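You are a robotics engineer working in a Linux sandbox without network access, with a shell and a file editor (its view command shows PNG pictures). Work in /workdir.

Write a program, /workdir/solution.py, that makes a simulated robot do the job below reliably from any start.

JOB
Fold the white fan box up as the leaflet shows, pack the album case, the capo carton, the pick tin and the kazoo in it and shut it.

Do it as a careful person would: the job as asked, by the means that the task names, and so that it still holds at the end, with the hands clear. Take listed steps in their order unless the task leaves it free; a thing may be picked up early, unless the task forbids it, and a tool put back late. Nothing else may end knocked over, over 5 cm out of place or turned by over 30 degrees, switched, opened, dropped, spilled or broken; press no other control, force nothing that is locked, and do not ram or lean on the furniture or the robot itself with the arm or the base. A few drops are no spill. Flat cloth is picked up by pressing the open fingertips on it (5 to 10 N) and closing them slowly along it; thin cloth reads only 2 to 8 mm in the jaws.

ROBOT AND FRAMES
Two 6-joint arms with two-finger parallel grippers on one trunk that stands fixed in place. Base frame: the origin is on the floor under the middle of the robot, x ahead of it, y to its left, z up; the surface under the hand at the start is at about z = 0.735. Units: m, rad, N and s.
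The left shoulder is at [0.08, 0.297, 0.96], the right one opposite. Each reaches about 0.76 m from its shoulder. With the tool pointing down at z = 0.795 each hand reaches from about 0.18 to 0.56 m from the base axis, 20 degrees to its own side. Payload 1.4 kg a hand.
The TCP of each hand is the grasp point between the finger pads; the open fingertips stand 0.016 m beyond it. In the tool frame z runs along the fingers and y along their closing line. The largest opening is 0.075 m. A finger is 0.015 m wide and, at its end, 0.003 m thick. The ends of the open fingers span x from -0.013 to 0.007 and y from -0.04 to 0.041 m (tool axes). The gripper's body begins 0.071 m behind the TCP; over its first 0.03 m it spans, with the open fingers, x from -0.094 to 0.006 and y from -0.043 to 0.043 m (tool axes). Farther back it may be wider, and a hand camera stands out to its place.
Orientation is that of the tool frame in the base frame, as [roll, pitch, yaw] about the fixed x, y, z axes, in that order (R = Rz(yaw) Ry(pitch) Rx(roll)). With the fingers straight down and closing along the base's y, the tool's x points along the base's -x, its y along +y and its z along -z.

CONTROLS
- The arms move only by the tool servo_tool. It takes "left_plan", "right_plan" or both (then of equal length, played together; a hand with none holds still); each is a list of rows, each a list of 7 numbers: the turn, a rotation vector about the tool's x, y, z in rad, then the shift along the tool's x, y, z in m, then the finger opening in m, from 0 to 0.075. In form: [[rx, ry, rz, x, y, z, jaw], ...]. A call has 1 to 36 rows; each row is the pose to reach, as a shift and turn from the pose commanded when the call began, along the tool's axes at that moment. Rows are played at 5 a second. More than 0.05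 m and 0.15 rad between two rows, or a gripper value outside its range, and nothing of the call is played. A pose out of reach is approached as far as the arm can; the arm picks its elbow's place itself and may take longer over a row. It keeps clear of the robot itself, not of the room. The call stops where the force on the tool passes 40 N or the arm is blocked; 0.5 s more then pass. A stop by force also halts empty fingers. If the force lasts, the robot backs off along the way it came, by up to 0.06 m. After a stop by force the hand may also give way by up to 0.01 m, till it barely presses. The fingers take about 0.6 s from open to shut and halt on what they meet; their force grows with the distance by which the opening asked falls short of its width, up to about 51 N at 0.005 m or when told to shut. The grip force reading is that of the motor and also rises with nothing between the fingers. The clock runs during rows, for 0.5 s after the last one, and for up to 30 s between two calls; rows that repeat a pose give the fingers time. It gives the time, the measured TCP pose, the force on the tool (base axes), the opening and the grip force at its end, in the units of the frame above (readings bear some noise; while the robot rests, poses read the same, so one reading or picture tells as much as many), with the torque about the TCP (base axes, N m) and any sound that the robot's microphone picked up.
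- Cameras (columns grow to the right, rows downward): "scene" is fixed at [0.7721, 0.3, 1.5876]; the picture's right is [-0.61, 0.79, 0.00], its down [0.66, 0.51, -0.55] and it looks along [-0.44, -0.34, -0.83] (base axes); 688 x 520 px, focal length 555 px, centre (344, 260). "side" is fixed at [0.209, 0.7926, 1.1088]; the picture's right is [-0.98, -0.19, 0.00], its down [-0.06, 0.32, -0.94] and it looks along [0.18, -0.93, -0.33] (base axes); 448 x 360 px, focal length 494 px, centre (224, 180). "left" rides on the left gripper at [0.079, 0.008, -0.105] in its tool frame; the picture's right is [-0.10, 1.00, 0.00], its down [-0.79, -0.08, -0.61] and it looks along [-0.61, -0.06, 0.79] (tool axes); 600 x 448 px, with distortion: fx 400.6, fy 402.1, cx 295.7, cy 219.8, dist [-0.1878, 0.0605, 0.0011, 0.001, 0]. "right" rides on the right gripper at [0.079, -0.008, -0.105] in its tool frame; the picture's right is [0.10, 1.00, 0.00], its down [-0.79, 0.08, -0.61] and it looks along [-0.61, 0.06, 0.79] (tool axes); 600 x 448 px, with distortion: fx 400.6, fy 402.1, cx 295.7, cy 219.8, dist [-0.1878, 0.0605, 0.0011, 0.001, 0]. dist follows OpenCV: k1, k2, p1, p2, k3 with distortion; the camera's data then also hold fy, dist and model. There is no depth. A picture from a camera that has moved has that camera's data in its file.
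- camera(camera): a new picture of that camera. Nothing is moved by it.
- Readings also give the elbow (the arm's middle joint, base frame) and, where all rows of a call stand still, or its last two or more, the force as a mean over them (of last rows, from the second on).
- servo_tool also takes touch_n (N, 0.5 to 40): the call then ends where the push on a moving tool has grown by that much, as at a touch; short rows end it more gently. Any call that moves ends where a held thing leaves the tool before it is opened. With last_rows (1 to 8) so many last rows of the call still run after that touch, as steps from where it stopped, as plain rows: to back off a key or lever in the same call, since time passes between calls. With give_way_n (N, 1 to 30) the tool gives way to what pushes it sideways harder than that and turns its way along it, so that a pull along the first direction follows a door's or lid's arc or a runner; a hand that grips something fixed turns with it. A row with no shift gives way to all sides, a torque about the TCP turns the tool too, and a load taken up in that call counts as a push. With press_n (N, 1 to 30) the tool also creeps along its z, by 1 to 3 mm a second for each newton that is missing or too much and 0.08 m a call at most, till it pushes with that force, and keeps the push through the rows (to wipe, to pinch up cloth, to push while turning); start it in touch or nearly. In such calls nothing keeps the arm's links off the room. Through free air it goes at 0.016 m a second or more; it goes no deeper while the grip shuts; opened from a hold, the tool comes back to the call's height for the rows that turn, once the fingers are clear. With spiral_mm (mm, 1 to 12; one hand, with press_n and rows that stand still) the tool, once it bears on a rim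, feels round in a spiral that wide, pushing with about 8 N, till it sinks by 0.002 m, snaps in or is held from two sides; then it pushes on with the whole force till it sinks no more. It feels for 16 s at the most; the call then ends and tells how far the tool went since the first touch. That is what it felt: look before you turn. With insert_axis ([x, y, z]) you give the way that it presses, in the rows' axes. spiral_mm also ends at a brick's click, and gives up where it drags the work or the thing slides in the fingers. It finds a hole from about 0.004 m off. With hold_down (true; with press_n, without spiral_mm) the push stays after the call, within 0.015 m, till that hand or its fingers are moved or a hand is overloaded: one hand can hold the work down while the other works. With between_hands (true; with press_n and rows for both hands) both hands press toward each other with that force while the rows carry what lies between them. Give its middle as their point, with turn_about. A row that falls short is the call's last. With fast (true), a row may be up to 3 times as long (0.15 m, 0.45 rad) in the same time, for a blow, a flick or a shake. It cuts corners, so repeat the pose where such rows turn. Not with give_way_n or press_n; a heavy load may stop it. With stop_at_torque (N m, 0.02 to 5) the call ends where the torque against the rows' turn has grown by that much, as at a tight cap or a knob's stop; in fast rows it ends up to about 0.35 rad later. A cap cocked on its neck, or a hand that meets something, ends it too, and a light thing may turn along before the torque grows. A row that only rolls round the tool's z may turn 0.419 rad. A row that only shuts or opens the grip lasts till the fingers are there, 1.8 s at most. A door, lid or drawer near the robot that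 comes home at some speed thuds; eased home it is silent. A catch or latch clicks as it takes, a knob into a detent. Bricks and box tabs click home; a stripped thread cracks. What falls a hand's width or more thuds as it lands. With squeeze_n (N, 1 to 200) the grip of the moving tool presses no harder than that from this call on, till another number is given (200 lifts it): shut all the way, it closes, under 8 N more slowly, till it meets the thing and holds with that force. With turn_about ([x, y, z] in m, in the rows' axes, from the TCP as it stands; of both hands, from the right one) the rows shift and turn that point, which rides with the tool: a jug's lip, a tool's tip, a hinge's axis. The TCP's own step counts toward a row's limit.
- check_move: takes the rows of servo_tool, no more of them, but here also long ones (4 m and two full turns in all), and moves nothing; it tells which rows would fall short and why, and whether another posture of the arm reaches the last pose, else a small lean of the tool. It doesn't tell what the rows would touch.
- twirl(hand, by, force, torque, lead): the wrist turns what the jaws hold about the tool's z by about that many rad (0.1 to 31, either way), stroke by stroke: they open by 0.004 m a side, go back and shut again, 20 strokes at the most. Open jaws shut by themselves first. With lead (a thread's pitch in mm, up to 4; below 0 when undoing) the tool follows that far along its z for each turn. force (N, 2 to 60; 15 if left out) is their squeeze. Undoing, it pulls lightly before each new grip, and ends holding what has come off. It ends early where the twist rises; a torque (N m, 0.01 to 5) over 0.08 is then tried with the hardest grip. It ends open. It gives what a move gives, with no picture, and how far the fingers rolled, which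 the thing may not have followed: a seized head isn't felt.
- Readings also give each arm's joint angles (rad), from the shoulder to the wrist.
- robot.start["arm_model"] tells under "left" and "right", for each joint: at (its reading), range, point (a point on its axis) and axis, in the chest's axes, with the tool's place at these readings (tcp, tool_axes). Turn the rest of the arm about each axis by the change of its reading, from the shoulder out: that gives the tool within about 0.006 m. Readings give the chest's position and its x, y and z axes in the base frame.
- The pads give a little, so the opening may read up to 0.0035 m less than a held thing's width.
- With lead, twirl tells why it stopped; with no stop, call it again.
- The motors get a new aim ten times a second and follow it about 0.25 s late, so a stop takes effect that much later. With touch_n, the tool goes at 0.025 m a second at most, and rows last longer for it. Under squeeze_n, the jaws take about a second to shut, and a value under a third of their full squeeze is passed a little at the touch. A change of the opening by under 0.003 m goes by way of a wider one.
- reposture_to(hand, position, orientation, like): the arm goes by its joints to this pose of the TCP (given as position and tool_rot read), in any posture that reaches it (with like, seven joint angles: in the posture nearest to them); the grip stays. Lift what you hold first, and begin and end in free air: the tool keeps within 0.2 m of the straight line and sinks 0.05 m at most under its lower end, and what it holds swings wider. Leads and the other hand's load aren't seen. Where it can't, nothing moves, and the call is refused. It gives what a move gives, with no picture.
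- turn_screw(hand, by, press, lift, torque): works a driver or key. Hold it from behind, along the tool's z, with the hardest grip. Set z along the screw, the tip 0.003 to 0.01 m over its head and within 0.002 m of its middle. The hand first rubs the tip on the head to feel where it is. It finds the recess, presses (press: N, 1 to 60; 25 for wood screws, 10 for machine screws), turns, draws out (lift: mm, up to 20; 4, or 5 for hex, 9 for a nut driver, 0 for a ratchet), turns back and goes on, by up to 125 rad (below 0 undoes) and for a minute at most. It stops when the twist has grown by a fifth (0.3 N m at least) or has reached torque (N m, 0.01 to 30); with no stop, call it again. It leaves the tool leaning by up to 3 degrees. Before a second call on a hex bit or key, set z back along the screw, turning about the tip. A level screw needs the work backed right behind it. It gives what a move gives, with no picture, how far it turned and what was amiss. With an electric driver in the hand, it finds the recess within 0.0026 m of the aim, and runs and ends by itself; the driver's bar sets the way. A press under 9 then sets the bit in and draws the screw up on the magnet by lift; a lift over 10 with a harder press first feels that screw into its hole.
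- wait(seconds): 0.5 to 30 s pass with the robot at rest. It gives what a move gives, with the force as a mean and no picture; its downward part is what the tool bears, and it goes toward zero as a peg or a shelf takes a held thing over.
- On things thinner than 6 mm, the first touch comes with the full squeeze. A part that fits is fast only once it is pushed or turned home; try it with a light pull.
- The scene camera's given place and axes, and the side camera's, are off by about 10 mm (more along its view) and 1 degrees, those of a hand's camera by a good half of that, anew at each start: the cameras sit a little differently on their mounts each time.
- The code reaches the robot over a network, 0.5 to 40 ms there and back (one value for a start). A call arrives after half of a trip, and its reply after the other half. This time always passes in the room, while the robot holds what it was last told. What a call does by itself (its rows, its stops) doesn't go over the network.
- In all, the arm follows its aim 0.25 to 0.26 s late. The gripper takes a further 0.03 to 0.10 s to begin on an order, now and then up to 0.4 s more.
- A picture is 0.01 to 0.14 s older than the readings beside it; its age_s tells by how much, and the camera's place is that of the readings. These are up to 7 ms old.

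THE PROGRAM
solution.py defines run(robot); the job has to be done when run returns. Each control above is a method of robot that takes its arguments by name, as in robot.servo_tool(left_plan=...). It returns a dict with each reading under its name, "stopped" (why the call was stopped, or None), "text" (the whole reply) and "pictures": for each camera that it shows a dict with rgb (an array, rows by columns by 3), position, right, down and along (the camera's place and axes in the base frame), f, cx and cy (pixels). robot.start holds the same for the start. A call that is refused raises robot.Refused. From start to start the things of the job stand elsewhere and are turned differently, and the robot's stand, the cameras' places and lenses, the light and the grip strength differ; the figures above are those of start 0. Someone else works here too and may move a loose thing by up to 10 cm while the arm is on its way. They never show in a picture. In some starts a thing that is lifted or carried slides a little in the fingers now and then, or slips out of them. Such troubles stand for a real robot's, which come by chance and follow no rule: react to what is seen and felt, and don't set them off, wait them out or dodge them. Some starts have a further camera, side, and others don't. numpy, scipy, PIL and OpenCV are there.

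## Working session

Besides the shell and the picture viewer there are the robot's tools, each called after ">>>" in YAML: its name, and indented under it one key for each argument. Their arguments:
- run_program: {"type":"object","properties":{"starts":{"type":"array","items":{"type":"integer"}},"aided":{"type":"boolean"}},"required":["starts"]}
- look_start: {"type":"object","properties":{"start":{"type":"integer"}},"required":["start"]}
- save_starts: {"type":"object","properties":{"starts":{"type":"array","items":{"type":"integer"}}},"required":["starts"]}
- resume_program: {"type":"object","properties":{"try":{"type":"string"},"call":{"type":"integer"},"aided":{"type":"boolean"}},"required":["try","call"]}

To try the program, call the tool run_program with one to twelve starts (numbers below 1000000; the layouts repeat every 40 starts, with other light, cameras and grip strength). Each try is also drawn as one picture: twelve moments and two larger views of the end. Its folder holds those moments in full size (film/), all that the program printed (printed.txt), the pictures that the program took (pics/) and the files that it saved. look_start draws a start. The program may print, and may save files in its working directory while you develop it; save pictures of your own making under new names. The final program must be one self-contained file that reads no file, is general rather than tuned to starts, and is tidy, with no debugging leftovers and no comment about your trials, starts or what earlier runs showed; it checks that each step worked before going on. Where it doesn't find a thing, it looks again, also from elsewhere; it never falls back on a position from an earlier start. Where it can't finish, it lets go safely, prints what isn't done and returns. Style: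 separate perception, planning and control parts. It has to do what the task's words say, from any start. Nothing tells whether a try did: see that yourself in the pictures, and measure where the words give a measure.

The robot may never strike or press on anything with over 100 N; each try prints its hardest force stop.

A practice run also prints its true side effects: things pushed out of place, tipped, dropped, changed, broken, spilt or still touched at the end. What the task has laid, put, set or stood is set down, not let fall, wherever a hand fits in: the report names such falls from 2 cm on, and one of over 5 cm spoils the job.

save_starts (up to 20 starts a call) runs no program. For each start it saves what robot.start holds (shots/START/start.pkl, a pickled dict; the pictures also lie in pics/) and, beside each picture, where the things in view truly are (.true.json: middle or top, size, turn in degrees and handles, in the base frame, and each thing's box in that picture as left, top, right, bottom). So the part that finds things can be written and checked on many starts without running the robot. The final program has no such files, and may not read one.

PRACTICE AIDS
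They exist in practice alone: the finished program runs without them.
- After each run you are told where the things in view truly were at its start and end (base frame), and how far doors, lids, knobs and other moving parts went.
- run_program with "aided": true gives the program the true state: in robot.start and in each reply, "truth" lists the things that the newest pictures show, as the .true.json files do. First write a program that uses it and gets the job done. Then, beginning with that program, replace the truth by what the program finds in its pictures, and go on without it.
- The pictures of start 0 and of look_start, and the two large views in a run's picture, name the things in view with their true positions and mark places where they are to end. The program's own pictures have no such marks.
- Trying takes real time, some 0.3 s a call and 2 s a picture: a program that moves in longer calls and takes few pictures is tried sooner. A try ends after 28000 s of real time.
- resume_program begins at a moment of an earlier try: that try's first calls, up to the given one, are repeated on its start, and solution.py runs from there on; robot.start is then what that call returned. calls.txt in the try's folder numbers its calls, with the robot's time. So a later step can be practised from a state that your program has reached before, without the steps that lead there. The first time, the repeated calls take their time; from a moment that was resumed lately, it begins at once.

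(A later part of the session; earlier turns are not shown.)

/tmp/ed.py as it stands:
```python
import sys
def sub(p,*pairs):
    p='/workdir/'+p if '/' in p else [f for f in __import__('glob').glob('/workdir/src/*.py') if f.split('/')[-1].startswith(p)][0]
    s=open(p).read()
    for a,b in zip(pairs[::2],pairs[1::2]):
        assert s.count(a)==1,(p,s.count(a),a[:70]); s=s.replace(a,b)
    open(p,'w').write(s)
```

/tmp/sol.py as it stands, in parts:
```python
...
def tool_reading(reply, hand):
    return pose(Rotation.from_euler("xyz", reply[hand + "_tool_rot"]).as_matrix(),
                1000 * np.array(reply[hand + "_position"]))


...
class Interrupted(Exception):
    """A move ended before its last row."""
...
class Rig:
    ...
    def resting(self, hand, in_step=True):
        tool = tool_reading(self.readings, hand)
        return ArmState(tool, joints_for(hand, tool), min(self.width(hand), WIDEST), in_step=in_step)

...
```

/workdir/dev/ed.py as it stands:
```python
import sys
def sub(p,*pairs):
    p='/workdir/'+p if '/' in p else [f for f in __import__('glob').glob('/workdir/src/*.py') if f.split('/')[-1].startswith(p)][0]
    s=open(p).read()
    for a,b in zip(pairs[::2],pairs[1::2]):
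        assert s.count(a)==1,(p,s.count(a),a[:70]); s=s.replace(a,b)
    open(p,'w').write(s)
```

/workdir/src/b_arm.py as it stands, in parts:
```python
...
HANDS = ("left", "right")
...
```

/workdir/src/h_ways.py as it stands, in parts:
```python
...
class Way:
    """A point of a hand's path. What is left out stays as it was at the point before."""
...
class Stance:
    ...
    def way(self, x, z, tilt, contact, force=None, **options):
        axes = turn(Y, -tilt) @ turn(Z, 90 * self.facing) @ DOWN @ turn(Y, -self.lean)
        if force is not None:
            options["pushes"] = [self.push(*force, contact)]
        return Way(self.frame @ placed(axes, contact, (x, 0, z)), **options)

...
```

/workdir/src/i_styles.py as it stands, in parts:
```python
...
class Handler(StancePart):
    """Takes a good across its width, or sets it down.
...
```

```bash
cd /workdir && PYTHONPATH=dev python - <<'E'
from ed import sub
sub('k_','''    in_step: bool = True       # whether the command is known
''','''    in_step: bool = True       # whether the command is known
    was_stopped: bool = False  # whether a stop has left it known only roughly
''',
'''                self.arms = {hand: self.resting(hand) for hand in HANDS}
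                raise Interrupted(stopped)''','''                self.arms = {hand: replace(self.resting(hand), was_stopped=True) for hand in HANDS}
                raise Interrupted(stopped)''',
'''            arm.command = tool_reading(self.readings, hand)
        first''','''            arm.command, arm.was_stopped = tool_reading(self.readings, hand), True
        first''',
'''    def view(self, camera):''','''    def forget_stops(self):
        """For hands in free air: has them take a fresh command before they next move, if they were stopped."""
        for arm in self.arms.values():
            arm.in_step &= not arm.was_stopped

    def view(self, camera):''')
sub('l_','''        parked = {hand: Way(PARKED''','''        self.rig.forget_stops()
        parked = {hand: Way(PARKED''')
sub('i_','''        return [self.way(-11, 8, -1, wide, stride=22), self.way(-11, 2, -1, wide, (0, -press)),
''','''        return [self.way(-11, 12, -1, wide, stride=22), self.way(-11, 2, -1, wide, (0, -1), rows=2),
                self.way(-11, 2, -1, wide, (0, -press), rows=2),
''',
'return [self.way(x, 9, -6, outer, (0, 0), stride=22), self.way(x, 0, -6, outer, (0, -2), rows=3)]','return [self.way(x, 12, -6, outer, (0, 0), stride=22), Way(rows=1), self.way(x, 0, -6, outer, (0, -2), rows=4)]')
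E
grep -n "def path_rows" -A32 src/h_ways.py; sed -n '/^back wall/,/^near wing/p' runs/097_start7/trace.txt | cut -c1-170;  python dev/lc.py 097_start7 212 246 | cut -c1-210
```

```text
31:def path_rows(ways, tool, wrench, jaw):
32-    """The pose, wrench and opening of each row of a path that begins in the given state."""
33-    rows = []
34-    for way in ways:
35-        next_tool = tool if way.tool is None else way.tool
36-        next_wrench = wrench if way.pushes is None else way.wrench(next_tool)
37-        next_jaw = jaw if way.jaw is None else way.jaw
38-        distance, angle = separation(tool, next_tool)
39-        count = way.rows or int(np.ceil(max(distance / way.stride, angle / 6, length((next_wrench - wrench)[:3]) / 4, 1)))
40-        for share in np.arange(1, count + 1) / count:
41-            rows.append((between(tool, next_tool, share), wrench + share * (next_wrench - wrench),
42-                         jaw + share * (next_jaw - jaw) if way.gliding else next_jaw))
43-        tool, wrench, jaw = next_tool, next_wrench, next_jaw
44-    return rows
45-
46-
47-def path_points(ways):
48-    """The poses, wrenches and openings at the points of a path, as arrays."""
49-    rows = path_rows([replace(way, rows=1) for way in ways], ways[0].tool, np.zeros(6), SHUT)
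50-    return [np.array(values) for values in zip(*rows)]
51-
52-
53-def pointing(yaw=0.0, lean_x=0.0, lean_y=0.0):
54-    """Tool axes with the fingers down but leaning toward x and y. At yaw 0 the camera is on the side of -x."""
55-    return rotation(np.radians([lean_y, -lean_x, 0])) @ turn(Z, yaw) @ DOWN
56-
57-
58-def placed(axes, contact, point):
59-    """The tool pose with these axes whose contact point lies at the point."""
60-    return pose(axes, np.asarray(point, float) - axes @ contact)
61-
62-
63-def raised(way, height, **options):
back wall @210 t535
 [214] l+r box [ 394 -121   11] e[-21.7  -5.1  -0.4] WT=82/82 IW=98/98
   Tilter-l(f-1 l18) Presser-r(y31 14 33)
  [217] ['tilt_tray:248'] stopped in row 24 (left hand): the arm was blocked (hand on something outside); the commanded pose is now the measured one
  interrupted: stopped in row 24 (left hand): the arm was blocked (hand on 
 [222] sc+l+r box [ 408 -137    8] e[-18.2  -3.4   0. ] 
   Tilter-l(f-1 l10) Presser-r(y31 14 33)
 [234] sc+r LOST box [ 408 -137    8] e[ -0.2  21.4 -11.9] T=36/32 fbe=79/88
 [236] sc+r box [ 389 -161   19] e[-18.6  -2.8  -0.7] T=32/32
near wing @236 t599
212 tilt_tray:237 t544  L tip[ -6. 110.  91.] aim[ -4. 109.  95.] F[ 2. -1. -0.] w2.2 g0 R tip[  -0. -108.   98.] aim[  -2. -107.   99.] F[-0.  0. -0.] w2.4 g0 | [ 416. -116.   11.] e [-22.  -5.  -0.]  
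215 tilt_tray:239 t546  L tip[ -9. 111.  90.] aim[ -8. 110.  94.] F[ 1. -1. -1.] w2.2 g0 R tip[ -10. -110.    2.] aim[  -2. -107.    6.] F[-0. -0. 15.] w2.0 g0 | [ 416. -116.   11.] e [-22.  -5.  -0.]  
216 tilt_tray:247 t550  L tip[-3. 84. 31.] aim[-4. 87. 30.] F[-0.  7.  2.] w2.0 g0 | [ 416. -116.   11.] e [-22.  -5.  -0.] nfe=91 FW=90 
217 tilt_tray:248 t556  L tip[ 0. 77. 47.] aim[ -4. -96. 166.] F[-1.  1.  0.] w2.2 g0 R tip[  -8. -122.    5.] aim[  -2. -107.    6.] F[-1. -1.  2.] w2.4 g0 | [ 424. -131.    8.] e [-30.  10.   3.] BW=2 stopped
218 insist:30 t560  L tip[ -9.  70. 137.] aim[-14.  80. 135.] F[-0.  2. -1.] w27.2 g0 R tip[  -8. -123.    6.] aim[  -8. -122.    5.] F[-1. -2.  3.] w2.4 g0 | [ 425. -133.    8.] e [-31.  12.   3.] IW=97 BW=0 
219 insist:30 t564  R tip[ -20. -145.   84.] aim[ -20. -148.   87.] F[ 1.  0. -1.] w27.4 g0 | [ 426. -134.    8.] e [-32.  13.   3.]  
223 tilt_tray:237 t568  L tip[-19.  89. 140.] aim[-26.  99. 136.] F[-1. -0. -0.] w27.2 g0 R tip[  32. -106.   94.] aim[  33. -107.   99.] F[-2.  1.  0.] w2.8 g0 | [ 426. -134.    8.] e [-18.  -3.   0.]  
224 tilt_tray:237 t571  L tip[-29.  96.  93.] aim[-34. 109.  94.] F[ 0. -1. -1.] w2.2 g0 | [ 426. -134.    8.] e [-18.  -3.   0.]  
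227 tilt_tray:239 t574  L tip[-30.  96.  93.] aim[-35. 108.  94.] F[ 1. -1. -0.] w2.2 g0 R tip[  28. -107.    1.] aim[  33. -107.    6.] F[-1. -2. 16.] w2.4 g0 | [ 426. -134.    8.] e [-18.  -3.   0.]  
228 tilt_tray:247 t578  L tip[-33.  77.  27.] aim[-34.  86.  31.] F[-3. 11.  3.] w2.0 g0 R tip[  29. -111.    1.] aim[  33. -107.    6.] F[-1. -3. 17.] w2.4 g0 | [ 424. -139.   10.] e [-16.   2.  -2.]  
229 tilt_tray:248 t583  L tip[-35. -93. 162.] aim[-34. -96. 166.] F[-2.  7.  6.] w2.2 g0 R tip[  29. -124.    1.] aim[  33. -107.    6.] F[-1. -6. 15.] w1.2 g0 | [ 408. -159.   19.] e [ -0.  22. -11.] FS=92 fbe
230 tilt_tray:249 t593  | [ 409. -160.   19.] e [ -1.  23. -11.]  
231 tilt_tray:250 t597  L tip[-30.  34. 178.] aim[-34.  43. 173.] F[ 1. -3. -0.] w2.2 g0 R tip[  29. -123.    1.] aim[  33. -107.    6.] F[-2. -5. 18.] w2.6 g0 | [ 408. -158.   20.] e [ -0.  21. -12.] fbe=88 nb
232 tilt_tray:251 t599  R tip[  33. -187.   77.] aim[  33. -187.   79.] F[ 0. -0. -1.] w2.8 g0 | [ 408. -158.   20.] e [ -0.  21. -12.]  
237 lift:30 t606  L tip[ 74. 554. 222.] aim[ 70. 560. 249.] F[ 0. -1. -0.] w2.2 g0 R tip[  22. -171.   78.] aim[  21. -172.   79.] F[-0.  0.  0.] w2.8 g0 | [ 408. -158.   20.] e [-19.  -3.  -1.]  
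238 insist:30 t609  L tip[ 74. 554. 222.] aim[ 74. 554. 222.] F[ 2. -1.  0.] w2.2 g0 R tip[   3. -194.  155.] aim[   5. -195.  159.] F[-2.  1. -1.] w27.8 g0 | [ 408. -158.   20.] e [-19.  -3.  -1.]  
242 lift:30 t610  L tip[ 74. 554. 223.] aim[ 74. 554. 223.] F[-0. -0. -1.] w2.2 g0 R tip[   3. -194.  155.] aim[   5. -195.  158.] F[ 1.  0. -0.] w27.8 g0 | [ 408. -158.   20.] e [-19.  -3.  -1.]  
243 lift:30 t612  L tip[ 69. 560. 248.] aim[ 69. 560. 249.] F[-1.  0. -1.] w2.2 g0 | [ 408. -158.   20.] e [-19.  -3.  -1.]  
244 lift:30 t616  R tip[-111. -219.   73.] aim[-110. -219.   75.] F[ 3. -2. -1.] w68.4 g0 | [ 408. -158.   20.] e [-19.  -3.  -1.]  
246 land_beside_edge:44 t618  L tip[ 70. 560. 249.] aim[ 70. 560. 249.] F[0. 0. 0.] w2.2 g0 R tip[-103. -218.    2.] aim[-101. -219.    4.] F[0. 1. 5.] w68.4 g0 | [ 408. -158.   20.] e [-19.  -3.  -1.]  
```

```bash
cd /workdir && python dev/dry2.py 0 7 | cut -c1-300
cat solution.py
```

```text
7 e140 by187 [ 314. -117.   -7.] |fw |nw >395,-345,-0 |nbe |fbe |ffe |nfe |fw >395,-195,-0 |wt >420,-95,10 |iw |bw |nw |fw |f |t |a:l(f-1 l29 t0) l(f-1 l29 t6) |c:l(f-1 l15 t0) l(f-1 l15 t0) |p:l(f-1 l15 t-12) l(f-1 l15 t12) |k:l(f-1 l29 t0) l(f-1 l29 t6) |l {} calls 228 pics 105 t52
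import sys; sys.path.insert(0,'/workdir/dev'); import harness
def run(robot): harness.launch(robot, patience=2, calls=900)
```

>>> run_program:
  starts: [2,7,14,25,35,36,38,11,12,9]
  aided: true

```text
start 2: the program ran to its end; ended at 917 s after 359 calls; force stops 0; side effects: none; picture: runs/098_start2/film.png
truly, at the start (base frame, m): white fan box middle [0.492, -0.147, 0.736], turned -147.0 degrees; album case middle [0.506, 0.22, 0.754], turned -91.0 degrees; white fan box inside top [0.493, -0.148, 0.738], turned -147.0 degrees; capo carton middle [0.582, 0.22, 0.755], turned -88.0 degrees; pick tin middle [0.428, 0.22, 0.753], turned -95.0 degrees; kazoo middle [0.652, 0.22, 0.756], turned -94.0 degrees; white fan box right front ear middle [0.334, -0.122, 0.736], turned to -0.0 degrees (shut 90.0, open 0.0); white fan box inner wall middle [0.4, -0.007, 0.736], turned to -0.0 degrees (shut 90.0, open 0.0); white fan box wall top middle [0.416, -0.031, 0.736], turned to -0.0 degrees (shut 90.0, open 0.0); white fan box front wall middle [0.433, -0.056, 0.736], turned to -0.0 degrees (shut 90.0, open 0.0); white fan box right side middle [0.393, -0.212, 0.736], turned to 0.0 degrees (shut 90.0, open 0.0); goods board middle [0.54, 0.22, 0.739], turned -90.0 degrees; white fan box left front ear middle [0.532, 0.008, 0.736], turned to -0.0 degrees (shut 90.0, open 0.0); white fan box right back ear middle [0.453, -0.301, 0.736], turned to 0.0 degrees (shut 90.0, open 0.0); white fan box left side middle [0.591, -0.082, 0.736], turned to 0.0 degrees (shut 90.0, open 0.0); white fan box back wall middle [0.552, -0.237, 0.736], turned to -0.0 degrees (shut 90.0, open 0.0)
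truly, at the end (base frame, m): white fan box middle [0.39, -0.101, 0.736], turned -160.0 degrees; album case middle [0.506, 0.22, 0.754], turned -91.0 degrees; white fan box inside top [0.391, -0.103, 0.738], turned -160.0 degrees; capo carton middle [0.582, 0.22, 0.755], turned -88.0 degrees; pick tin middle [0.428, 0.22, 0.753], turned -95.0 degrees; kazoo middle [0.652, 0.22, 0.756], turned -94.0 degrees; goods board middle [0.54, 0.22, 0.739], turned -90.0 degrees; white fan box right lid wing middle [0.369, -0.302, 0.827], turned to 86.7 degrees (shut 90.0, open 0.0); white fan box lid flap middle [0.475, -0.336, 0.871], turned to 66.6 degrees (shut 90.0, open 0.0); white fan box lid middle [0.455, -0.28, 0.808], turned to -0.5 degrees (shut 90.0, open 0.0); white fan box right back ear middle [0.359, -0.197, 0.763], turned to 86.4 degrees (shut 90.0, open 0.0); white fan box left front ear middle [0.423, -0.006, 0.764], turned to 89.6 degrees (shut 90.0, open 0.0); white fan box left lid wing middle [0.534, -0.242, 0.827], turned to 89.5 degrees (shut 90.0, open 0.0); white fan box back wall middle [0.426, -0.199, 0.751], turned to 33.7 degrees (shut 90.0, open 0.0); white fan box right side middle [0.304, -0.132, 0.763], turned to 90.0 degrees (shut 90.0, open 0.0); white fan box wall top middle [0.364, -0.027, 0.79], turned to 80.5 degrees (shut 90.0, open 0.0)
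truly, parts that move: white fan box right front ear turns from 90 (shut) to 0 (open) degrees: -0 at the start, -0.5 to 136.6 on the way, 89.6 at the end; white fan box inner wall turns from 90 (shut) to 0 (open) degrees: -0 at the start, -0.1 to 99.1 on the way, 98.6 at the end; white fan box wall top turns from 90 (shut) to 0 (open) degrees: -0 at the start, -0.1 to 107.5 on the way, 80.5 at the end; white fan box front wall turns from 90 (shut) to 0 (open) degrees: -0 at the start, -1 to 90.5 on the way, 89.5 at the end; white fan box right side turns from 90 (shut) to 0 (open) degrees: 0 at the start, 0 to 129.7 on the way, 90 at the end; white fan box left front ear turns from 90 (shut) to 0 (open) degrees: -0 at the start, -0 to 134 on the way, 89.6 at the end; white fan box right back ear turns from 90 (shut) to 0 (open) degrees: 0 at the start, -0.3 to 150.7 on the way, 86.4 at the end; white fan box left side turns from 90 (shut) to 0 (open) degrees: 0 at the start, 0 to 129.9 on the way, 88.7 at the end
EXC NameError("name 'block_points' is not defined") ['step:75', 'insist:33', 'tried:72', 'pack:174', 'get_over:108', 'neighbours:78', 'rim:23']

start 7: the program ran to its end; ended at 1005 s after 395 calls; force stops 1, the hardest at 40 N; side effects: none; picture: runs/098_start7/film.png
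truly, at the start (base frame, m): white fan box middle [0.314, -0.117, 0.736], turned 173.0 degrees; album case middle [0.305, 0.184, 0.754], turned -87.0 degrees; white fan box inside top [0.313, -0.119, 0.738], turned 173.0 degrees; capo carton middle [0.381, 0.19, 0.755], turned -84.0 degrees; pick tin middle [0.227, 0.177, 0.753], turned -90.0 degrees; kazoo middle [0.451, 0.196, 0.756], turned -89.0 degrees; white fan box front wall middle [0.327, -0.01, 0.736], turned to -0.0 degrees (shut 90.0, open 0.0); white fan box right front ear middle [0.21, 0.004, 0.736], turned to -0.0 degrees (shut 90.0, open 0.0); white fan box right side middle [0.196, -0.102, 0.736], turned to 0.0 degrees (shut 90.0, open 0.0); white fan box wall top middle [0.331, 0.02, 0.736], turned to -0.0 degrees (shut 90.0, open 0.0); white fan box inner wall middle [0.335, 0.049, 0.736], turned to -0.0 degrees (shut 90.0, open 0.0); white fan box back wall middle [0.3, -0.225, 0.736], turned to -0.0 degrees (shut 90.0, open 0.0); white fan box left front ear middle [0.444, -0.026, 0.736], turned to -0.0 degrees (shut 90.0, open 0.0); white fan box left side middle [0.431, -0.132, 0.736], turned to 0.0 degrees (shut 90.0, open 0.0); white fan box right back ear middle [0.183, -0.209, 0.736], turned to 0.0 degrees (shut 90.0, open 0.0); goods board middle [0.339, 0.187, 0.739], turned -85.0 degrees
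truly, at the end (base frame, m): white fan box middle [0.38, -0.152, 0.736], turned -171.0 degrees; album case middle [0.305, 0.184, 0.754], turned -87.0 degrees; white fan box inside top [0.38, -0.154, 0.738], turned -171.0 degrees; capo carton middle [0.381, 0.19, 0.755], turned -84.0 degrees; pick tin middle [0.227, 0.177, 0.753], turned -90.0 degrees; kazoo middle [0.451, 0.196, 0.756], turned -89.0 degrees; goods board middle [0.339, 0.187, 0.739], turned -85.0 degrees; white fan box lid flap middle [0.416, -0.392, 0.88], turned to 66.6 degrees (shut 90.0, open 0.0); white fan box right lid wing middle [0.319, -0.34, 0.832], turned to 86.7 degrees (shut 90.0, open 0.0); white fan box lid middle [0.408, -0.336, 0.813], turned to -0.2 degrees (shut 90.0, open 0.0); white fan box left lid wing middle [0.492, -0.314, 0.832], turned to 90.6 degrees (shut 90.0, open 0.0); white fan box right back ear middle [0.33, -0.242, 0.764], turned to 84.5 degrees (shut 90.0, open 0.0); white fan box back wall middle [0.395, -0.254, 0.752], turned to 36.4 degrees (shut 90.0, open 0.0); white fan box right side middle [0.289, -0.166, 0.763], turned to 88.9 degrees (shut 90.0, open 0.0); white fan box left back ear middle [0.454, -0.223, 0.764], turned to 84.2 degrees (shut 90.0, open 0.0); white fan box wall top middle [0.368, -0.075, 0.79], turned to 78.6 degrees (shut 90.0, open 0.0)
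truly, parts that move: white fan box front wall turns from 90 (shut) to 0 (open) degrees: -0 at the start, -0.5 to 90.5 on the way, 89.6 at the end; white fan box right front ear turns from 90 (shut) to 0 (open) degrees: -0 at the start, -0 to 142.8 on the way, 89.6 at the end; white fan box right side turns from 90 (shut) to 0 (open) degrees: 0 at the start, 0 to 128.2 on the way, 88.9 at the end; white fan box wall top turns from 90 (shut) to 0 (open) degrees: -0 at the start, -0.4 to 108 on the way, 78.6 at the end; white fan box inner wall turns from 90 (shut) to 0 (open) degrees: -0 at the start, -0 to 108.7 on the way, 100.5 at the end; white fan box back wall turns from 90 (shut) to 0 (open) degrees: -0 at the start, -0.4 to 88.3 on the way, 36.4 at the end; white fan box left front ear turns from 90 (shut) to 0 (open) degrees: -0 at the start, -0 to 128 on the way, 89.6 at the end; white fan box left side turns from 90 (shut) to 0 (open) degrees: 0 at the start, 0 to 131.5 on the way, 88.6 at the end
EXC NameError("name 'block_points' is not defined") ['step:75', 'insist:33', 'tried:72', 'pack:174', 'get_over:108', 'neighbours:78', 'rim:23']

start 14: the program ran to its end; ended at 583 s after 220 calls; force stops 0; side effects: none; picture: runs/098_start14/film.png
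truly, at the start (base frame, m): white fan box middle [0.475, -0.268, 0.736], turned 155.0 degrees; album case middle [0.405, 0.062, 0.754], turned -89.0 degrees; white fan box inside top [0.474, -0.269, 0.738], turned 155.0 degrees; capo carton middle [0.481, 0.065, 0.755], turned -86.0 degrees; pick tin middle [0.327, 0.059, 0.753], turned -92.0 degrees; kazoo middle [0.551, 0.068, 0.756], turned -92.0 degrees; white fan box right side middle [0.368, -0.217, 0.736], turned to 0.0 degrees (shut 90.0, open 0.0); white fan box right back ear middle [0.322, -0.314, 0.736], turned to 0.0 degrees (shut 90.0, open 0.0); white fan box right front ear middle [0.414, -0.12, 0.736], turned to -0.0 degrees (shut 90.0, open 0.0); white fan box back wall middle [0.428, -0.365, 0.736], turned to -0.0 degrees (shut 90.0, open 0.0); white fan box right lid wing middle [0.285, -0.415, 0.736], turned to 0.0 degrees (shut 90.0, open 0.0); white fan box front wall middle [0.521, -0.17, 0.736], turned to -0.0 degrees (shut 90.0, open 0.0); white fan box wall top middle [0.534, -0.143, 0.736], turned to -0.0 degrees (shut 90.0, open 0.0); white fan box lid middle [0.384, -0.458, 0.736], turned to 0.0 degrees (shut 90.0, open 0.0); white fan box inner wall middle [0.546, -0.116, 0.736], turned to -0.0 degrees (shut 90.0, open 0.0); white fan box left side middle [0.581, -0.318, 0.736], turned to 0.0 degrees (shut 90.0, open 0.0)
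truly, at the end (base frame, m): white fan box middle [0.373, -0.226, 0.736], turned 178.0 degrees; album case middle [0.405, 0.062, 0.754], turned -89.0 degrees; white fan box inside top [0.373, -0.228, 0.738], turned 178.0 degrees; capo carton middle [0.481, 0.065, 0.755], turned -86.0 degrees; pick tin middle [0.327, 0.059, 0.753], turned -92.0 degrees; kazoo middle [0.551, 0.068, 0.756], turned -92.0 degrees; white fan box wall top middle [0.376, -0.148, 0.79], turned to 79.1 degrees (shut 90.0, open 0.0); white fan box front wall middle [0.376, -0.144, 0.763], turned to 89.6 degrees (shut 90.0, open 0.0); white fan box inner wall middle [0.376, -0.152, 0.765], turned to 99.9 degrees (shut 90.0, open 0.0); white fan box right front ear middle [0.313, -0.146, 0.764], turned to 89.6 degrees (shut 90.0, open 0.0); white fan box left front ear middle [0.439, -0.15, 0.764], turned to 89.6 degrees (shut 90.0, open 0.0); white fan box right side middle [0.281, -0.223, 0.763], turned to 88.7 degrees (shut 90.0, open 0.0); white fan box left side middle [0.465, -0.23, 0.763], turned to 88.7 degrees (shut 90.0, open 0.0); white fan box left back ear middle [0.433, -0.31, 0.764], turned to 84.5 degrees (shut 90.0, open 0.0); white fan box right back ear middle [0.307, -0.307, 0.764], turned to 80.3 degrees (shut 90.0, open 0.0); goods board middle [0.439, 0.064, 0.739], turned -88.0 degrees
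truly, parts that move: white fan box right side turns from 90 (shut) to 0 (open) degrees: 0 at the start, 0 to 128.9 on the way, 88.7 at the end; white fan box right back ear turns from 90 (shut) to 0 (open) degrees: 0 at the start, -1.4 to 138.2 on the way, 80.3 at the end; white fan box right front ear turns from 90 (shut) to 0 (open) degrees: -0 at the start, -0 to 143.7 on the way, 89.6 at the end; white fan box back wall turns from 90 (shut) to 0 (open) degrees: -0 at the start, -1.2 to 1.1 on the way, 0 at the end; white fan box right lid wing turns from 90 (shut) to 0 (open) degrees: 0 at the start, 0 to 0.5 on the way, 0.4 at the end; white fan box front wall turns from 90 (shut) to 0 (open) degrees: -0 at the start, -1.2 to 89.8 on the way, 89.6 at the end; white fan box wall top turns from 90 (shut) to 0 (open) degrees: -0 at the start, -0.2 to 98.5 on the way, 79.1 at the end; white fan box lid turns from 90 (shut) to 0 (open) degrees: 0 at the start, -0.2 to 0.7 on the way, 0 at the end

start 25: the program ran to its end; ended at 873 s after 353 calls; force stops 1, the hardest at 40 N; side effects: none; picture: runs/098_start25/film.png
truly, at the start (base frame, m): white fan box middle [0.37, -0.101, 0.736], turned 132.0 degrees; album case middle [0.358, 0.244, 0.754], turned -97.0 degrees; white fan box inside top [0.368, -0.102, 0.738], turned 132.0 degrees; capo carton middle [0.433, 0.237, 0.755], turned -94.0 degrees; pick tin middle [0.28, 0.251, 0.753], turned -100.0 degrees; kazoo middle [0.503, 0.231, 0.756], turned -99.0 degrees; white fan box right side middle [0.29, -0.013, 0.736], turned to 0.0 degrees (shut 90.0, open 0.0); white fan box right back ear middle [0.211, -0.085, 0.736], turned to 0.0 degrees (shut 90.0, open 0.0);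 white fan box right front ear middle [0.37, 0.059, 0.736], turned to -0.0 degrees (shut 90.0, open 0.0); goods board middle [0.391, 0.241, 0.739], turned -95.0 degrees; white fan box back wall middle [0.289, -0.173, 0.736], turned to -0.0 degrees (shut 90.0, open 0.0); white fan box front wall middle [0.45, -0.028, 0.736], turned to -0.0 degrees (shut 90.0, open 0.0); white fan box right lid wing middle [0.138, -0.165, 0.736], turned to 0.0 degrees (shut 90.0, open 0.0); white fan box wall top middle [0.472, -0.008, 0.736], turned to -0.0 degrees (shut 90.0, open 0.0); white fan box inner wall middle [0.494, 0.011, 0.736], turned to 0.0 degrees (shut 90.0, open 0.0); white fan box lid middle [0.213, -0.242, 0.736], turned to -0.0 degrees (shut 90.0, open 0.0)
truly, at the end (base frame, m): white fan box middle [0.463, -0.065, 0.736], turned 160.0 degrees; album case middle [0.358, 0.244, 0.754], turned -97.0 degrees; white fan box inside top [0.462, -0.066, 0.738], turned 160.0 degrees; capo carton middle [0.433, 0.237, 0.755], turned -94.0 degrees; pick tin middle [0.28, 0.251, 0.753], turned -100.0 degrees; kazoo middle [0.503, 0.231, 0.756], turned -99.0 degrees; goods board middle [0.391, 0.241, 0.739], turned -95.0 degrees; white fan box lid flap middle [0.371, -0.312, 0.856], turned to 59.7 degrees (shut 90.0, open 0.0); white fan box right front ear middle [0.431, 0.031, 0.764], turned to 89.6 degrees (shut 90.0, open 0.0); white fan box wall top middle [0.49, 0.009, 0.79], turned to 81.2 degrees (shut 90.0, open 0.0); white fan box right side middle [0.376, -0.033, 0.763], turned to 88.7 degrees (shut 90.0, open 0.0); white fan box front wall middle [0.491, 0.012, 0.763], turned to 89.5 degrees (shut 90.0, open 0.0); white fan box inner wall middle [0.489, 0.006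, 0.764], turned to 98.0 degrees (shut 90.0, open 0.0); white fan box right lid wing middle [0.315, -0.212, 0.818], turned to 88.1 degrees (shut 90.0, open 0.0); white fan box lid middle [0.395, -0.248, 0.798], turned to -1.4 degrees (shut 90.0, open 0.0); white fan box left front ear middle [0.548, -0.013, 0.763], turned to 89.6 degrees (shut 90.0, open 0.0)
truly, parts that move: white fan box right side turns from 90 (shut) to 0 (open) degrees: 0 at the start, 0 to 127.3 on the way, 88.7 at the end; white fan box right back ear turns from 90 (shut) to 0 (open) degrees: 0 at the start, -0.1 to 143.2 on the way, 82.8 at the end; white fan box right front ear turns from 90 (shut) to 0 (open) degrees: -0 at the start, -0 to 138.9 on the way, 89.6 at the end; white fan box back wall turns from 90 (shut) to 0 (open) degrees: -0 at the start, -0.4 to 80 on the way, 29.2 at the end; white fan box front wall turns from 90 (shut) to 0 (open) degrees: -0 at the start, -0.1 to 90.5 on the way, 89.5 at the end; white fan box right lid wing turns from 90 (shut) to 0 (open) degrees: 0 at the start, 0 to 150.1 on the way, 88.1 at the end; white fan box wall top turns from 90 (shut) to 0 (open) degrees: -0 at the start, -0.1 to 109.8 on the way, 81.2 at the end; white fan box inner wall turns from 90 (shut) to 0 (open) degrees: 0 at the start, 0 to 98.6 on the way, 98 at the end
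EXC NameError("name 'block_points' is not defined") ['step:75', 'insist:33', 'tried:72', 'pack:174', 'get_over:108', 'neighbours:78', 'rim:23']

start 35: the program ran to its end; ended at 428 s after 176 calls; force stops 0; side effects: none; picture: runs/098_start35/film.png
truly, at the start (base frame, m): white fan box middle [0.555, -0.207, 0.736], turned 151.0 degrees; album case middle [0.509, 0.191, 0.754], turned -85.0 degrees; white fan box inside top [0.554, -0.208, 0.738], turned 151.0 degrees; capo carton middle [0.584, 0.199, 0.755], turned -82.0 degrees; pick tin middle [0.431, 0.181, 0.753], turned -88.0 degrees; kazoo middle [0.653, 0.208, 0.756], turned -87.0 degrees; white fan box right side middle [0.451, -0.15, 0.736], turned to 0.0 degrees (shut 90.0, open 0.0); goods board middle [0.542, 0.195, 0.739], turned -83.0 degrees; white fan box right back ear middle [0.4, -0.245, 0.736], turned to 0.0 degrees (shut 90.0, open 0.0); white fan box right front ear middle [0.503, -0.056, 0.736], turned to -0.0 degrees (shut 90.0, open 0.0); white fan box right lid wing middle [0.358, -0.344, 0.736], turned to 0.0 degrees (shut 90.0, open 0.0); white fan box back wall middle [0.503, -0.302, 0.736], turned to -0.0 degrees (shut 90.0, open 0.0); white fan box front wall middle [0.607, -0.112, 0.736], turned to -0.0 degrees (shut 90.0, open 0.0); white fan box wall top middle [0.621, -0.086, 0.736], turned to -0.0 degrees (shut 90.0, open 0.0); white fan box lid middle [0.454, -0.392, 0.736], turned to 0.0 degrees (shut 90.0, open 0.0); white fan box inner wall middle [0.635, -0.06, 0.736], turned to -0.0 degrees (shut 90.0, open 0.0)
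truly, at the end (base frame, m): white fan box middle [0.362, -0.189, 0.737], turned 175.0 degrees; album case middle [0.509, 0.191, 0.754], turned -85.0 degrees; white fan box inside top [0.362, -0.19, 0.738], turned 175.0 degrees; capo carton middle [0.584, 0.199, 0.755], turned -82.0 degrees; pick tin middle [0.431, 0.181, 0.753], turned -88.0 degrees; kazoo middle [0.653, 0.208, 0.756], turned -87.0 degrees; white fan box inner wall middle [0.376, -0.028, 0.756], turned to 1.0 degrees (shut 90.0, open 0.0); white fan box right side middle [0.264, -0.18, 0.762], turned to 76.7 degrees (shut 90.0, open 0.0); white fan box right back ear middle [0.284, -0.268, 0.769], turned to 74.3 degrees (shut 90.0, open 0.0); white fan box wall top middle [0.374, -0.052, 0.739], turned to 35.4 degrees (shut 90.0, open 0.0); white fan box front wall middle [0.371, -0.081, 0.737], turned to -0.1 degrees (shut 90.0, open 0.0); white fan box left front ear middle [0.439, -0.108, 0.768], turned to 72.9 degrees (shut 90.0, open 0.0); white fan box right front ear middle [0.3, -0.1, 0.769], turned to 81.3 degrees (shut 90.0, open 0.0); white fan box back wall middle [0.352, -0.296, 0.737], turned to -0.0 degrees (shut 90.0, open 0.0); white fan box right lid wing middle [0.236, -0.393, 0.737], turned to 0.5 degrees (shut 90.0, open 0.0); white fan box left back ear middle [0.423, -0.278, 0.768], turned to 78.8 degrees (shut 90.0, open 0.0)
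truly, parts that move: white fan box right side turns from 90 (shut) to 0 (open) degrees: 0 at the start, 0 to 129.1 on the way, 76.7 at the end; white fan box right back ear turns from 90 (shut) to 0 (open) degrees: 0 at the start, -1.3 to 127.5 on the way, 74.3 at the end; white fan box right front ear turns from 90 (shut) to 0 (open) degrees: -0 at the start, -0 to 138.4 on the way, 81.3 at the end; white fan box right lid wing turns from 90 (shut) to 0 (open) degrees: 0 at the start, 0 to 0.6 on the way, 0.5 at the end; white fan box back wall turns from 90 (shut) to 0 (open) degrees: -0 at the start, -0.9 to 1 on the way, -0 at the end; white fan box front wall turns from 90 (shut) to 0 (open) degrees: -0 at the start, -1.2 to 2.1 on the way, -0.1 at the end; white fan box wall top turns from 90 (shut) to 0 (open) degrees: -0 at the start, -0.1 to 35.5 on the way, 35.4 at the end; white fan box lid turns from 90 (shut) to 0 (open) degrees: 0 at the start, -0.2 to 0.7 on the way, 0.1 at the end

start 36: the program ran to its end; ended at 866 s after 346 calls; force stops 1, the hardest at 40 N; side effects: none; picture: runs/098_start36/film.png
truly, at the start (base frame, m): white fan box middle [0.423, -0.185, 0.736], turned 156.0 degrees; album case middle [0.456, 0.17, 0.754], turned -91.0 degrees; white fan box inside top [0.422, -0.186, 0.738], turned 156.0 degrees; capo carton middle [0.532, 0.17, 0.755], turned -88.0 degrees; pick tin middle [0.378, 0.17, 0.753], turned -94.0 degrees; kazoo middle [0.602, 0.17, 0.756], turned -94.0 degrees; white fan box right side middle [0.315, -0.136, 0.736], turned to -0.0 degrees (shut 90.0, open 0.0); white fan box right front ear middle [0.359, -0.038, 0.736], turned to -0.0 degrees (shut 90.0, open 0.0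); white fan box front wall middle [0.467, -0.086, 0.736], turned to -0.0 degrees (shut 90.0, open 0.0); white fan box wall top middle [0.479, -0.059, 0.736], turned to -0.0 degrees (shut 90.0, open 0.0); white fan box right back ear middle [0.271, -0.234, 0.736], turned to 0.0 degrees (shut 90.0, open 0.0); white fan box inner wall middle [0.491, -0.032, 0.736], turned to -0.0 degrees (shut 90.0, open 0.0); white fan box back wall middle [0.378, -0.283, 0.736], turned to -0.0 degrees (shut 90.0, open 0.0); goods board middle [0.49, 0.17, 0.739], turned -90.0 degrees; white fan box left side middle [0.531, -0.233, 0.736], turned to -0.0 degrees (shut 90.0, open 0.0); white fan box left front ear middle [0.574, -0.135, 0.736], turned to -0.0 degrees (shut 90.0, open 0.0)
truly, at the end (base frame, m): white fan box middle [0.413, -0.141, 0.736], turned -170.0 degrees; album case middle [0.456, 0.17, 0.754], turned -91.0 degrees; white fan box inside top [0.413, -0.143, 0.738], turned -170.0 degrees; capo carton middle [0.532, 0.17, 0.755], turned -88.0 degrees; pick tin middle [0.378, 0.17, 0.753], turned -94.0 degrees; kazoo middle [0.602, 0.17, 0.756], turned -94.0 degrees; goods board middle [0.49, 0.17, 0.739], turned -90.0 degrees; white fan box right lid wing middle [0.355, -0.337, 0.826], turned to 80.4 degrees (shut 90.0, open 0.0); white fan box lid flap middle [0.457, -0.392, 0.87], turned to 58.5 degrees (shut 90.0, open 0.0); white fan box lid middle [0.446, -0.329, 0.807], turned to -1.3 degrees (shut 90.0, open 0.0); white fan box right back ear middle [0.365, -0.232, 0.764], turned to 83.8 degrees (shut 90.0, open 0.0); white fan box left front ear middle [0.461, -0.053, 0.764], turned to 89.6 degrees (shut 90.0, open 0.0); white fan box wall top middle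 [0.399, -0.064, 0.79], turned to 81.4 degrees (shut 90.0, open 0.0); white fan box left lid wing middle [0.531, -0.306, 0.826], turned to 86.0 degrees (shut 90.0, open 0.0); white fan box front wall middle [0.399, -0.061, 0.763], turned to 89.5 degrees (shut 90.0, open 0.0); white fan box inner wall middle [0.4, -0.068, 0.764], turned to 97.7 degrees (shut 90.0, open 0.0)
truly, parts that move: white fan box right side turns from 90 (shut) to 0 (open) degrees: -0 at the start, -0 to 127.7 on the way, 88.7 at the end; white fan box right front ear turns from 90 (shut) to 0 (open) degrees: -0 at the start, -0.2 to 139.6 on the way, 89.6 at the end; white fan box front wall turns from 90 (shut) to 0 (open) degrees: -0 at the start, -1.4 to 90.5 on the way, 89.5 at the end; white fan box wall top turns from 90 (shut) to 0 (open) degrees: -0 at the start, -0.2 to 107.6 on the way, 81.4 at the end; white fan box right back ear turns from 90 (shut) to 0 (open) degrees: 0 at the start, -0.5 to 140.4 on the way, 83.8 at the end; white fan box inner wall turns from 90 (shut) to 0 (open) degrees: -0 at the start, -0.1 to 99.2 on the way, 97.7 at the end; white fan box back wall turns from 90 (shut) to 0 (open) degrees: -0 at the start, -0.5 to 89.7 on the way, 33.7 at the end; white fan box left side turns from 90 (shut) to 0 (open) degrees: -0 at the start, -0 to 130.8 on the way, 88.7 at the end
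EXC NameError("name 'block_points' is not defined") ['step:75', 'insist:33', 'tried:72', 'pack:174', 'get_over:108', 'neighbours:78', 'rim:23']

start 38: the program ran to its end; ended at 563 s after 236 calls; force stops 1, the hardest at 40 N; side effects: none; picture: runs/098_start38/film.png
truly, at the start (base frame, m): white fan box middle [0.382, -0.326, 0.736], turned -174.0 degrees; album case middle [0.358, 0.068, 0.754], turned -85.0 degrees; white fan box inside top [0.382, -0.328, 0.738], turned -174.0 degrees; capo carton middle [0.434, 0.076, 0.755], turned -82.0 degrees; pick tin middle [0.281, 0.06, 0.753], turned -89.0 degrees; kazoo middle [0.503, 0.083, 0.756], turned -88.0 degrees; white fan box front wall middle [0.371, -0.219, 0.736], turned to -0.0 degrees (shut 90.0, open 0.0); white fan box wall top middle [0.368, -0.189, 0.736], turned to -0.0 degrees (shut 90.0, open 0.0); white fan box inner wall middle [0.366, -0.16, 0.736], turned to -0.0 degrees (shut 90.0, open 0.0); white fan box right front ear middle [0.254, -0.231, 0.736], turned to -0.0 degrees (shut 90.0, open 0.0); white fan box right side middle [0.264, -0.338, 0.736], turned to 0.0 degrees (shut 90.0, open 0.0); white fan box left front ear middle [0.489, -0.208, 0.736], turned to -0.0 degrees (shut 90.0, open 0.0); white fan box left side middle [0.499, -0.315, 0.736], turned to 0.0 degrees (shut 90.0, open 0.0); white fan box back wall middle [0.392, -0.434, 0.736], turned to -0.0 degrees (shut 90.0, open 0.0); white fan box right back ear middle [0.275, -0.445, 0.736], turned to 0.0 degrees (shut 90.0, open 0.0); white fan box left back ear middle [0.51, -0.422, 0.736], turned to 0.0 degrees (shut 90.0, open 0.0)
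truly, at the end (base frame, m): white fan box middle [0.376, -0.174, 0.736], turned -170.0 degrees; album case middle [0.358, 0.068, 0.754], turned -85.0 degrees; white fan box inside top [0.376, -0.175, 0.738], turned -170.0 degrees; capo carton middle [0.434, 0.076, 0.755], turned -82.0 degrees; pick tin middle [0.281, 0.06, 0.753], turned -89.0 degrees; kazoo middle [0.503, 0.083, 0.756], turned -88.0 degrees; white fan box right lid wing middle [0.305, -0.39, 0.796], turned to 0.1 degrees (shut 90.0, open 0.0); white fan box lid flap middle [0.426, -0.455, 0.839], turned to 0.0 degrees (shut 90.0, open 0.0); white fan box lid middle [0.41, -0.368, 0.795], turned to -1.3 degrees (shut 90.0, open 0.0); white fan box right back ear middle [0.328, -0.265, 0.763], turned to 82.9 degrees (shut 90.0, open 0.0); white fan box back wall middle [0.394, -0.277, 0.749], turned to 27.6 degrees (shut 90.0, open 0.0); white fan box right side middle [0.285, -0.19, 0.763], turned to 89.0 degrees (shut 90.0, open 0.0); white fan box left lid wing middle [0.517, -0.352, 0.797], turned to 1.1 degrees (shut 90.0, open 0.0); white fan box left back ear middle [0.45, -0.241, 0.762], turned to 86.7 degrees (shut 90.0, open 0.0); white fan box wall top middle [0.362, -0.096, 0.79], turned to 81.1 degrees (shut 90.0, open 0.0); white fan box left side middle [0.465, -0.158, 0.763], turned to 91.0 degrees (shut 90.0, open 0.0)
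truly, parts that move: white fan box front wall turns from 90 (shut) to 0 (open) degrees: -0 at the start, -1.4 to 90.5 on the way, 89.5 at the end; white fan box wall top turns from 90 (shut) to 0 (open) degrees: -0 at the start, -0.1 to 107.9 on the way, 81.1 at the end; white fan box inner wall turns from 90 (shut) to 0 (open) degrees: -0 at the start, -0 to 106.2 on the way, 98 at the end; white fan box right front ear turns from 90 (shut) to 0 (open) degrees: -0 at the start, -0 to 137.7 on the way, 89.6 at the end; white fan box right side turns from 90 (shut) to 0 (open) degrees: 0 at the start, 0 to 127.6 on the way, 89 at the end; white fan box left front ear turns from 90 (shut) to 0 (open) degrees: -0 at the start, -3.7 to 135.6 on the way, 89.6 at the end; white fan box left side turns from 90 (shut) to 0 (open) degrees: 0 at the start, 0 to 137.2 on the way, 91 at the end; white fan box back wall turns from 90 (shut) to 0 (open) degrees: -0 at the start, -0.4 to 73 on the way, 27.6 at the end
EXC Unfinished("the box can't be found") ['step:75', 'insist:33', 'tried:72', 'stand_panel_up:106', 'lift:30', 'ready:82', 'get_ready:107', 'look:144', 'find_box:164']

start 11: the program ran to its end; ended at 967 s after 371 calls; force stops 0; side effects: none; picture: runs/098_start11/film.png
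truly, at the start (base frame, m): white fan box middle [0.35, -0.082, 0.736], turned -161.0 degrees; album case middle [0.306, 0.27, 0.754], turned -91.0 degrees; white fan box inside top [0.351, -0.084, 0.738], turned -161.0 degrees; capo carton middle [0.382, 0.27, 0.755], turned -88.0 degrees; pick tin middle [0.228, 0.27, 0.753], turned -95.0 degrees; kazoo middle [0.452, 0.27, 0.756], turned -94.0 degrees; white fan box wall top middle [0.305, 0.049, 0.736], turned to -0.0 degrees (shut 90.0, open 0.0); white fan box front wall middle [0.315, 0.02, 0.736], turned to -0.0 degrees (shut 90.0, open 0.0); white fan box inner wall middle [0.295, 0.076, 0.736], turned to -0.0 degrees (shut 90.0, open 0.0); white fan box right front ear middle [0.204, -0.019, 0.736], turned to -0.0 degrees (shut 90.0, open 0.0); goods board middle [0.34, 0.27, 0.739], turned -90.0 degrees; white fan box right side middle [0.238, -0.121, 0.736], turned to 0.0 degrees (shut 90.0, open 0.0); white fan box left front ear middle [0.427, 0.058, 0.736], turned to -0.0 degrees (shut 90.0, open 0.0); white fan box left side middle [0.462, -0.043, 0.736], turned to 0.0 degrees (shut 90.0, open 0.0); white fan box back wall middle [0.386, -0.184, 0.736], turned to -0.0 degrees (shut 90.0, open 0.0); white fan box right back ear middle [0.274, -0.222, 0.736], turned to 0.0 degrees (shut 90.0, open 0.0)
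truly, at the end (base frame, m): white fan box middle [0.484, -0.008, 0.736], turned 159.0 degrees; album case middle [0.306, 0.27, 0.754], turned -91.0 degrees; white fan box inside top [0.483, -0.009, 0.738], turned 159.0 degrees; capo carton middle [0.382, 0.27, 0.755], turned -88.0 degrees; pick tin middle [0.228, 0.27, 0.753], turned -95.0 degrees; kazoo middle [0.452, 0.27, 0.756], turned -94.0 degrees; goods board middle [0.34, 0.27, 0.739], turned -90.0 degrees; white fan box lid flap middle [0.392, -0.247, 0.863], turned to 66.5 degrees (shut 90.0, open 0.0); white fan box right front ear middle [0.453, 0.088, 0.764], turned to 89.6 degrees (shut 90.0, open 0.0); white fan box right lid wing middle [0.336, -0.15, 0.822], turned to 88.0 degrees (shut 90.0, open 0.0); white fan box lid middle [0.415, -0.188, 0.802], turned to -0.4 degrees (shut 90.0, open 0.0); white fan box right side middle [0.398, 0.025, 0.763], turned to 88.8 degrees (shut 90.0, open 0.0); white fan box left lid wing middle [0.499, -0.212, 0.822], turned to 88.9 degrees (shut 90.0, open 0.0); white fan box wall top middle [0.512, 0.066, 0.79], turned to 81.7 degrees (shut 90.0, open 0.0); white fan box front wall middle [0.513, 0.069, 0.763], turned to 89.5 degrees (shut 90.0, open 0.0); white fan box inner wall middle [0.511, 0.062, 0.764], turned to 97.4 degrees (shut 90.0, open 0.0)
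truly, parts that move: white fan box wall top turns from 90 (shut) to 0 (open) degrees: -0 at the start, -0.1 to 107.4 on the way, 81.7 at the end; white fan box front wall turns from 90 (shut) to 0 (open) degrees: -0 at the start, -0.2 to 90.5 on the way, 89.5 at the end; white fan box inner wall turns from 90 (shut) to 0 (open) degrees: -0 at the start, -0 to 99 on the way, 97.4 at the end; white fan box right front ear turns from 90 (shut) to 0 (open) degrees: -0 at the start, -0 to 142.3 on the way, 89.6 at the end; white fan box right side turns from 90 (shut) to 0 (open) degrees: 0 at the start, 0 to 130.3 on the way, 88.8 at the end; white fan box left front ear turns from 90 (shut) to 0 (open) degrees: -0 at the start, -0.1 to 139.9 on the way, 89.6 at the end; white fan box left side turns from 90 (shut) to 0 (open) degrees: 0 at the start, 0 to 131.8 on the way, 90.7 at the end; white fan box back wall turns from 90 (shut) to 0 (open) degrees: -0 at the start, -0.3 to 82.4 on the way, 30.7 at the end
EXC NameError("name 'block_points' is not defined") ['step:75', 'insist:33', 'tried:72', 'pack:174', 'get_over:108', 'neighbours:78', 'rim:23']

start 12: the program ran to its end; ended at 167 s after 100 calls; force stops 0; side effects: none; picture: runs/098_start12/film.png
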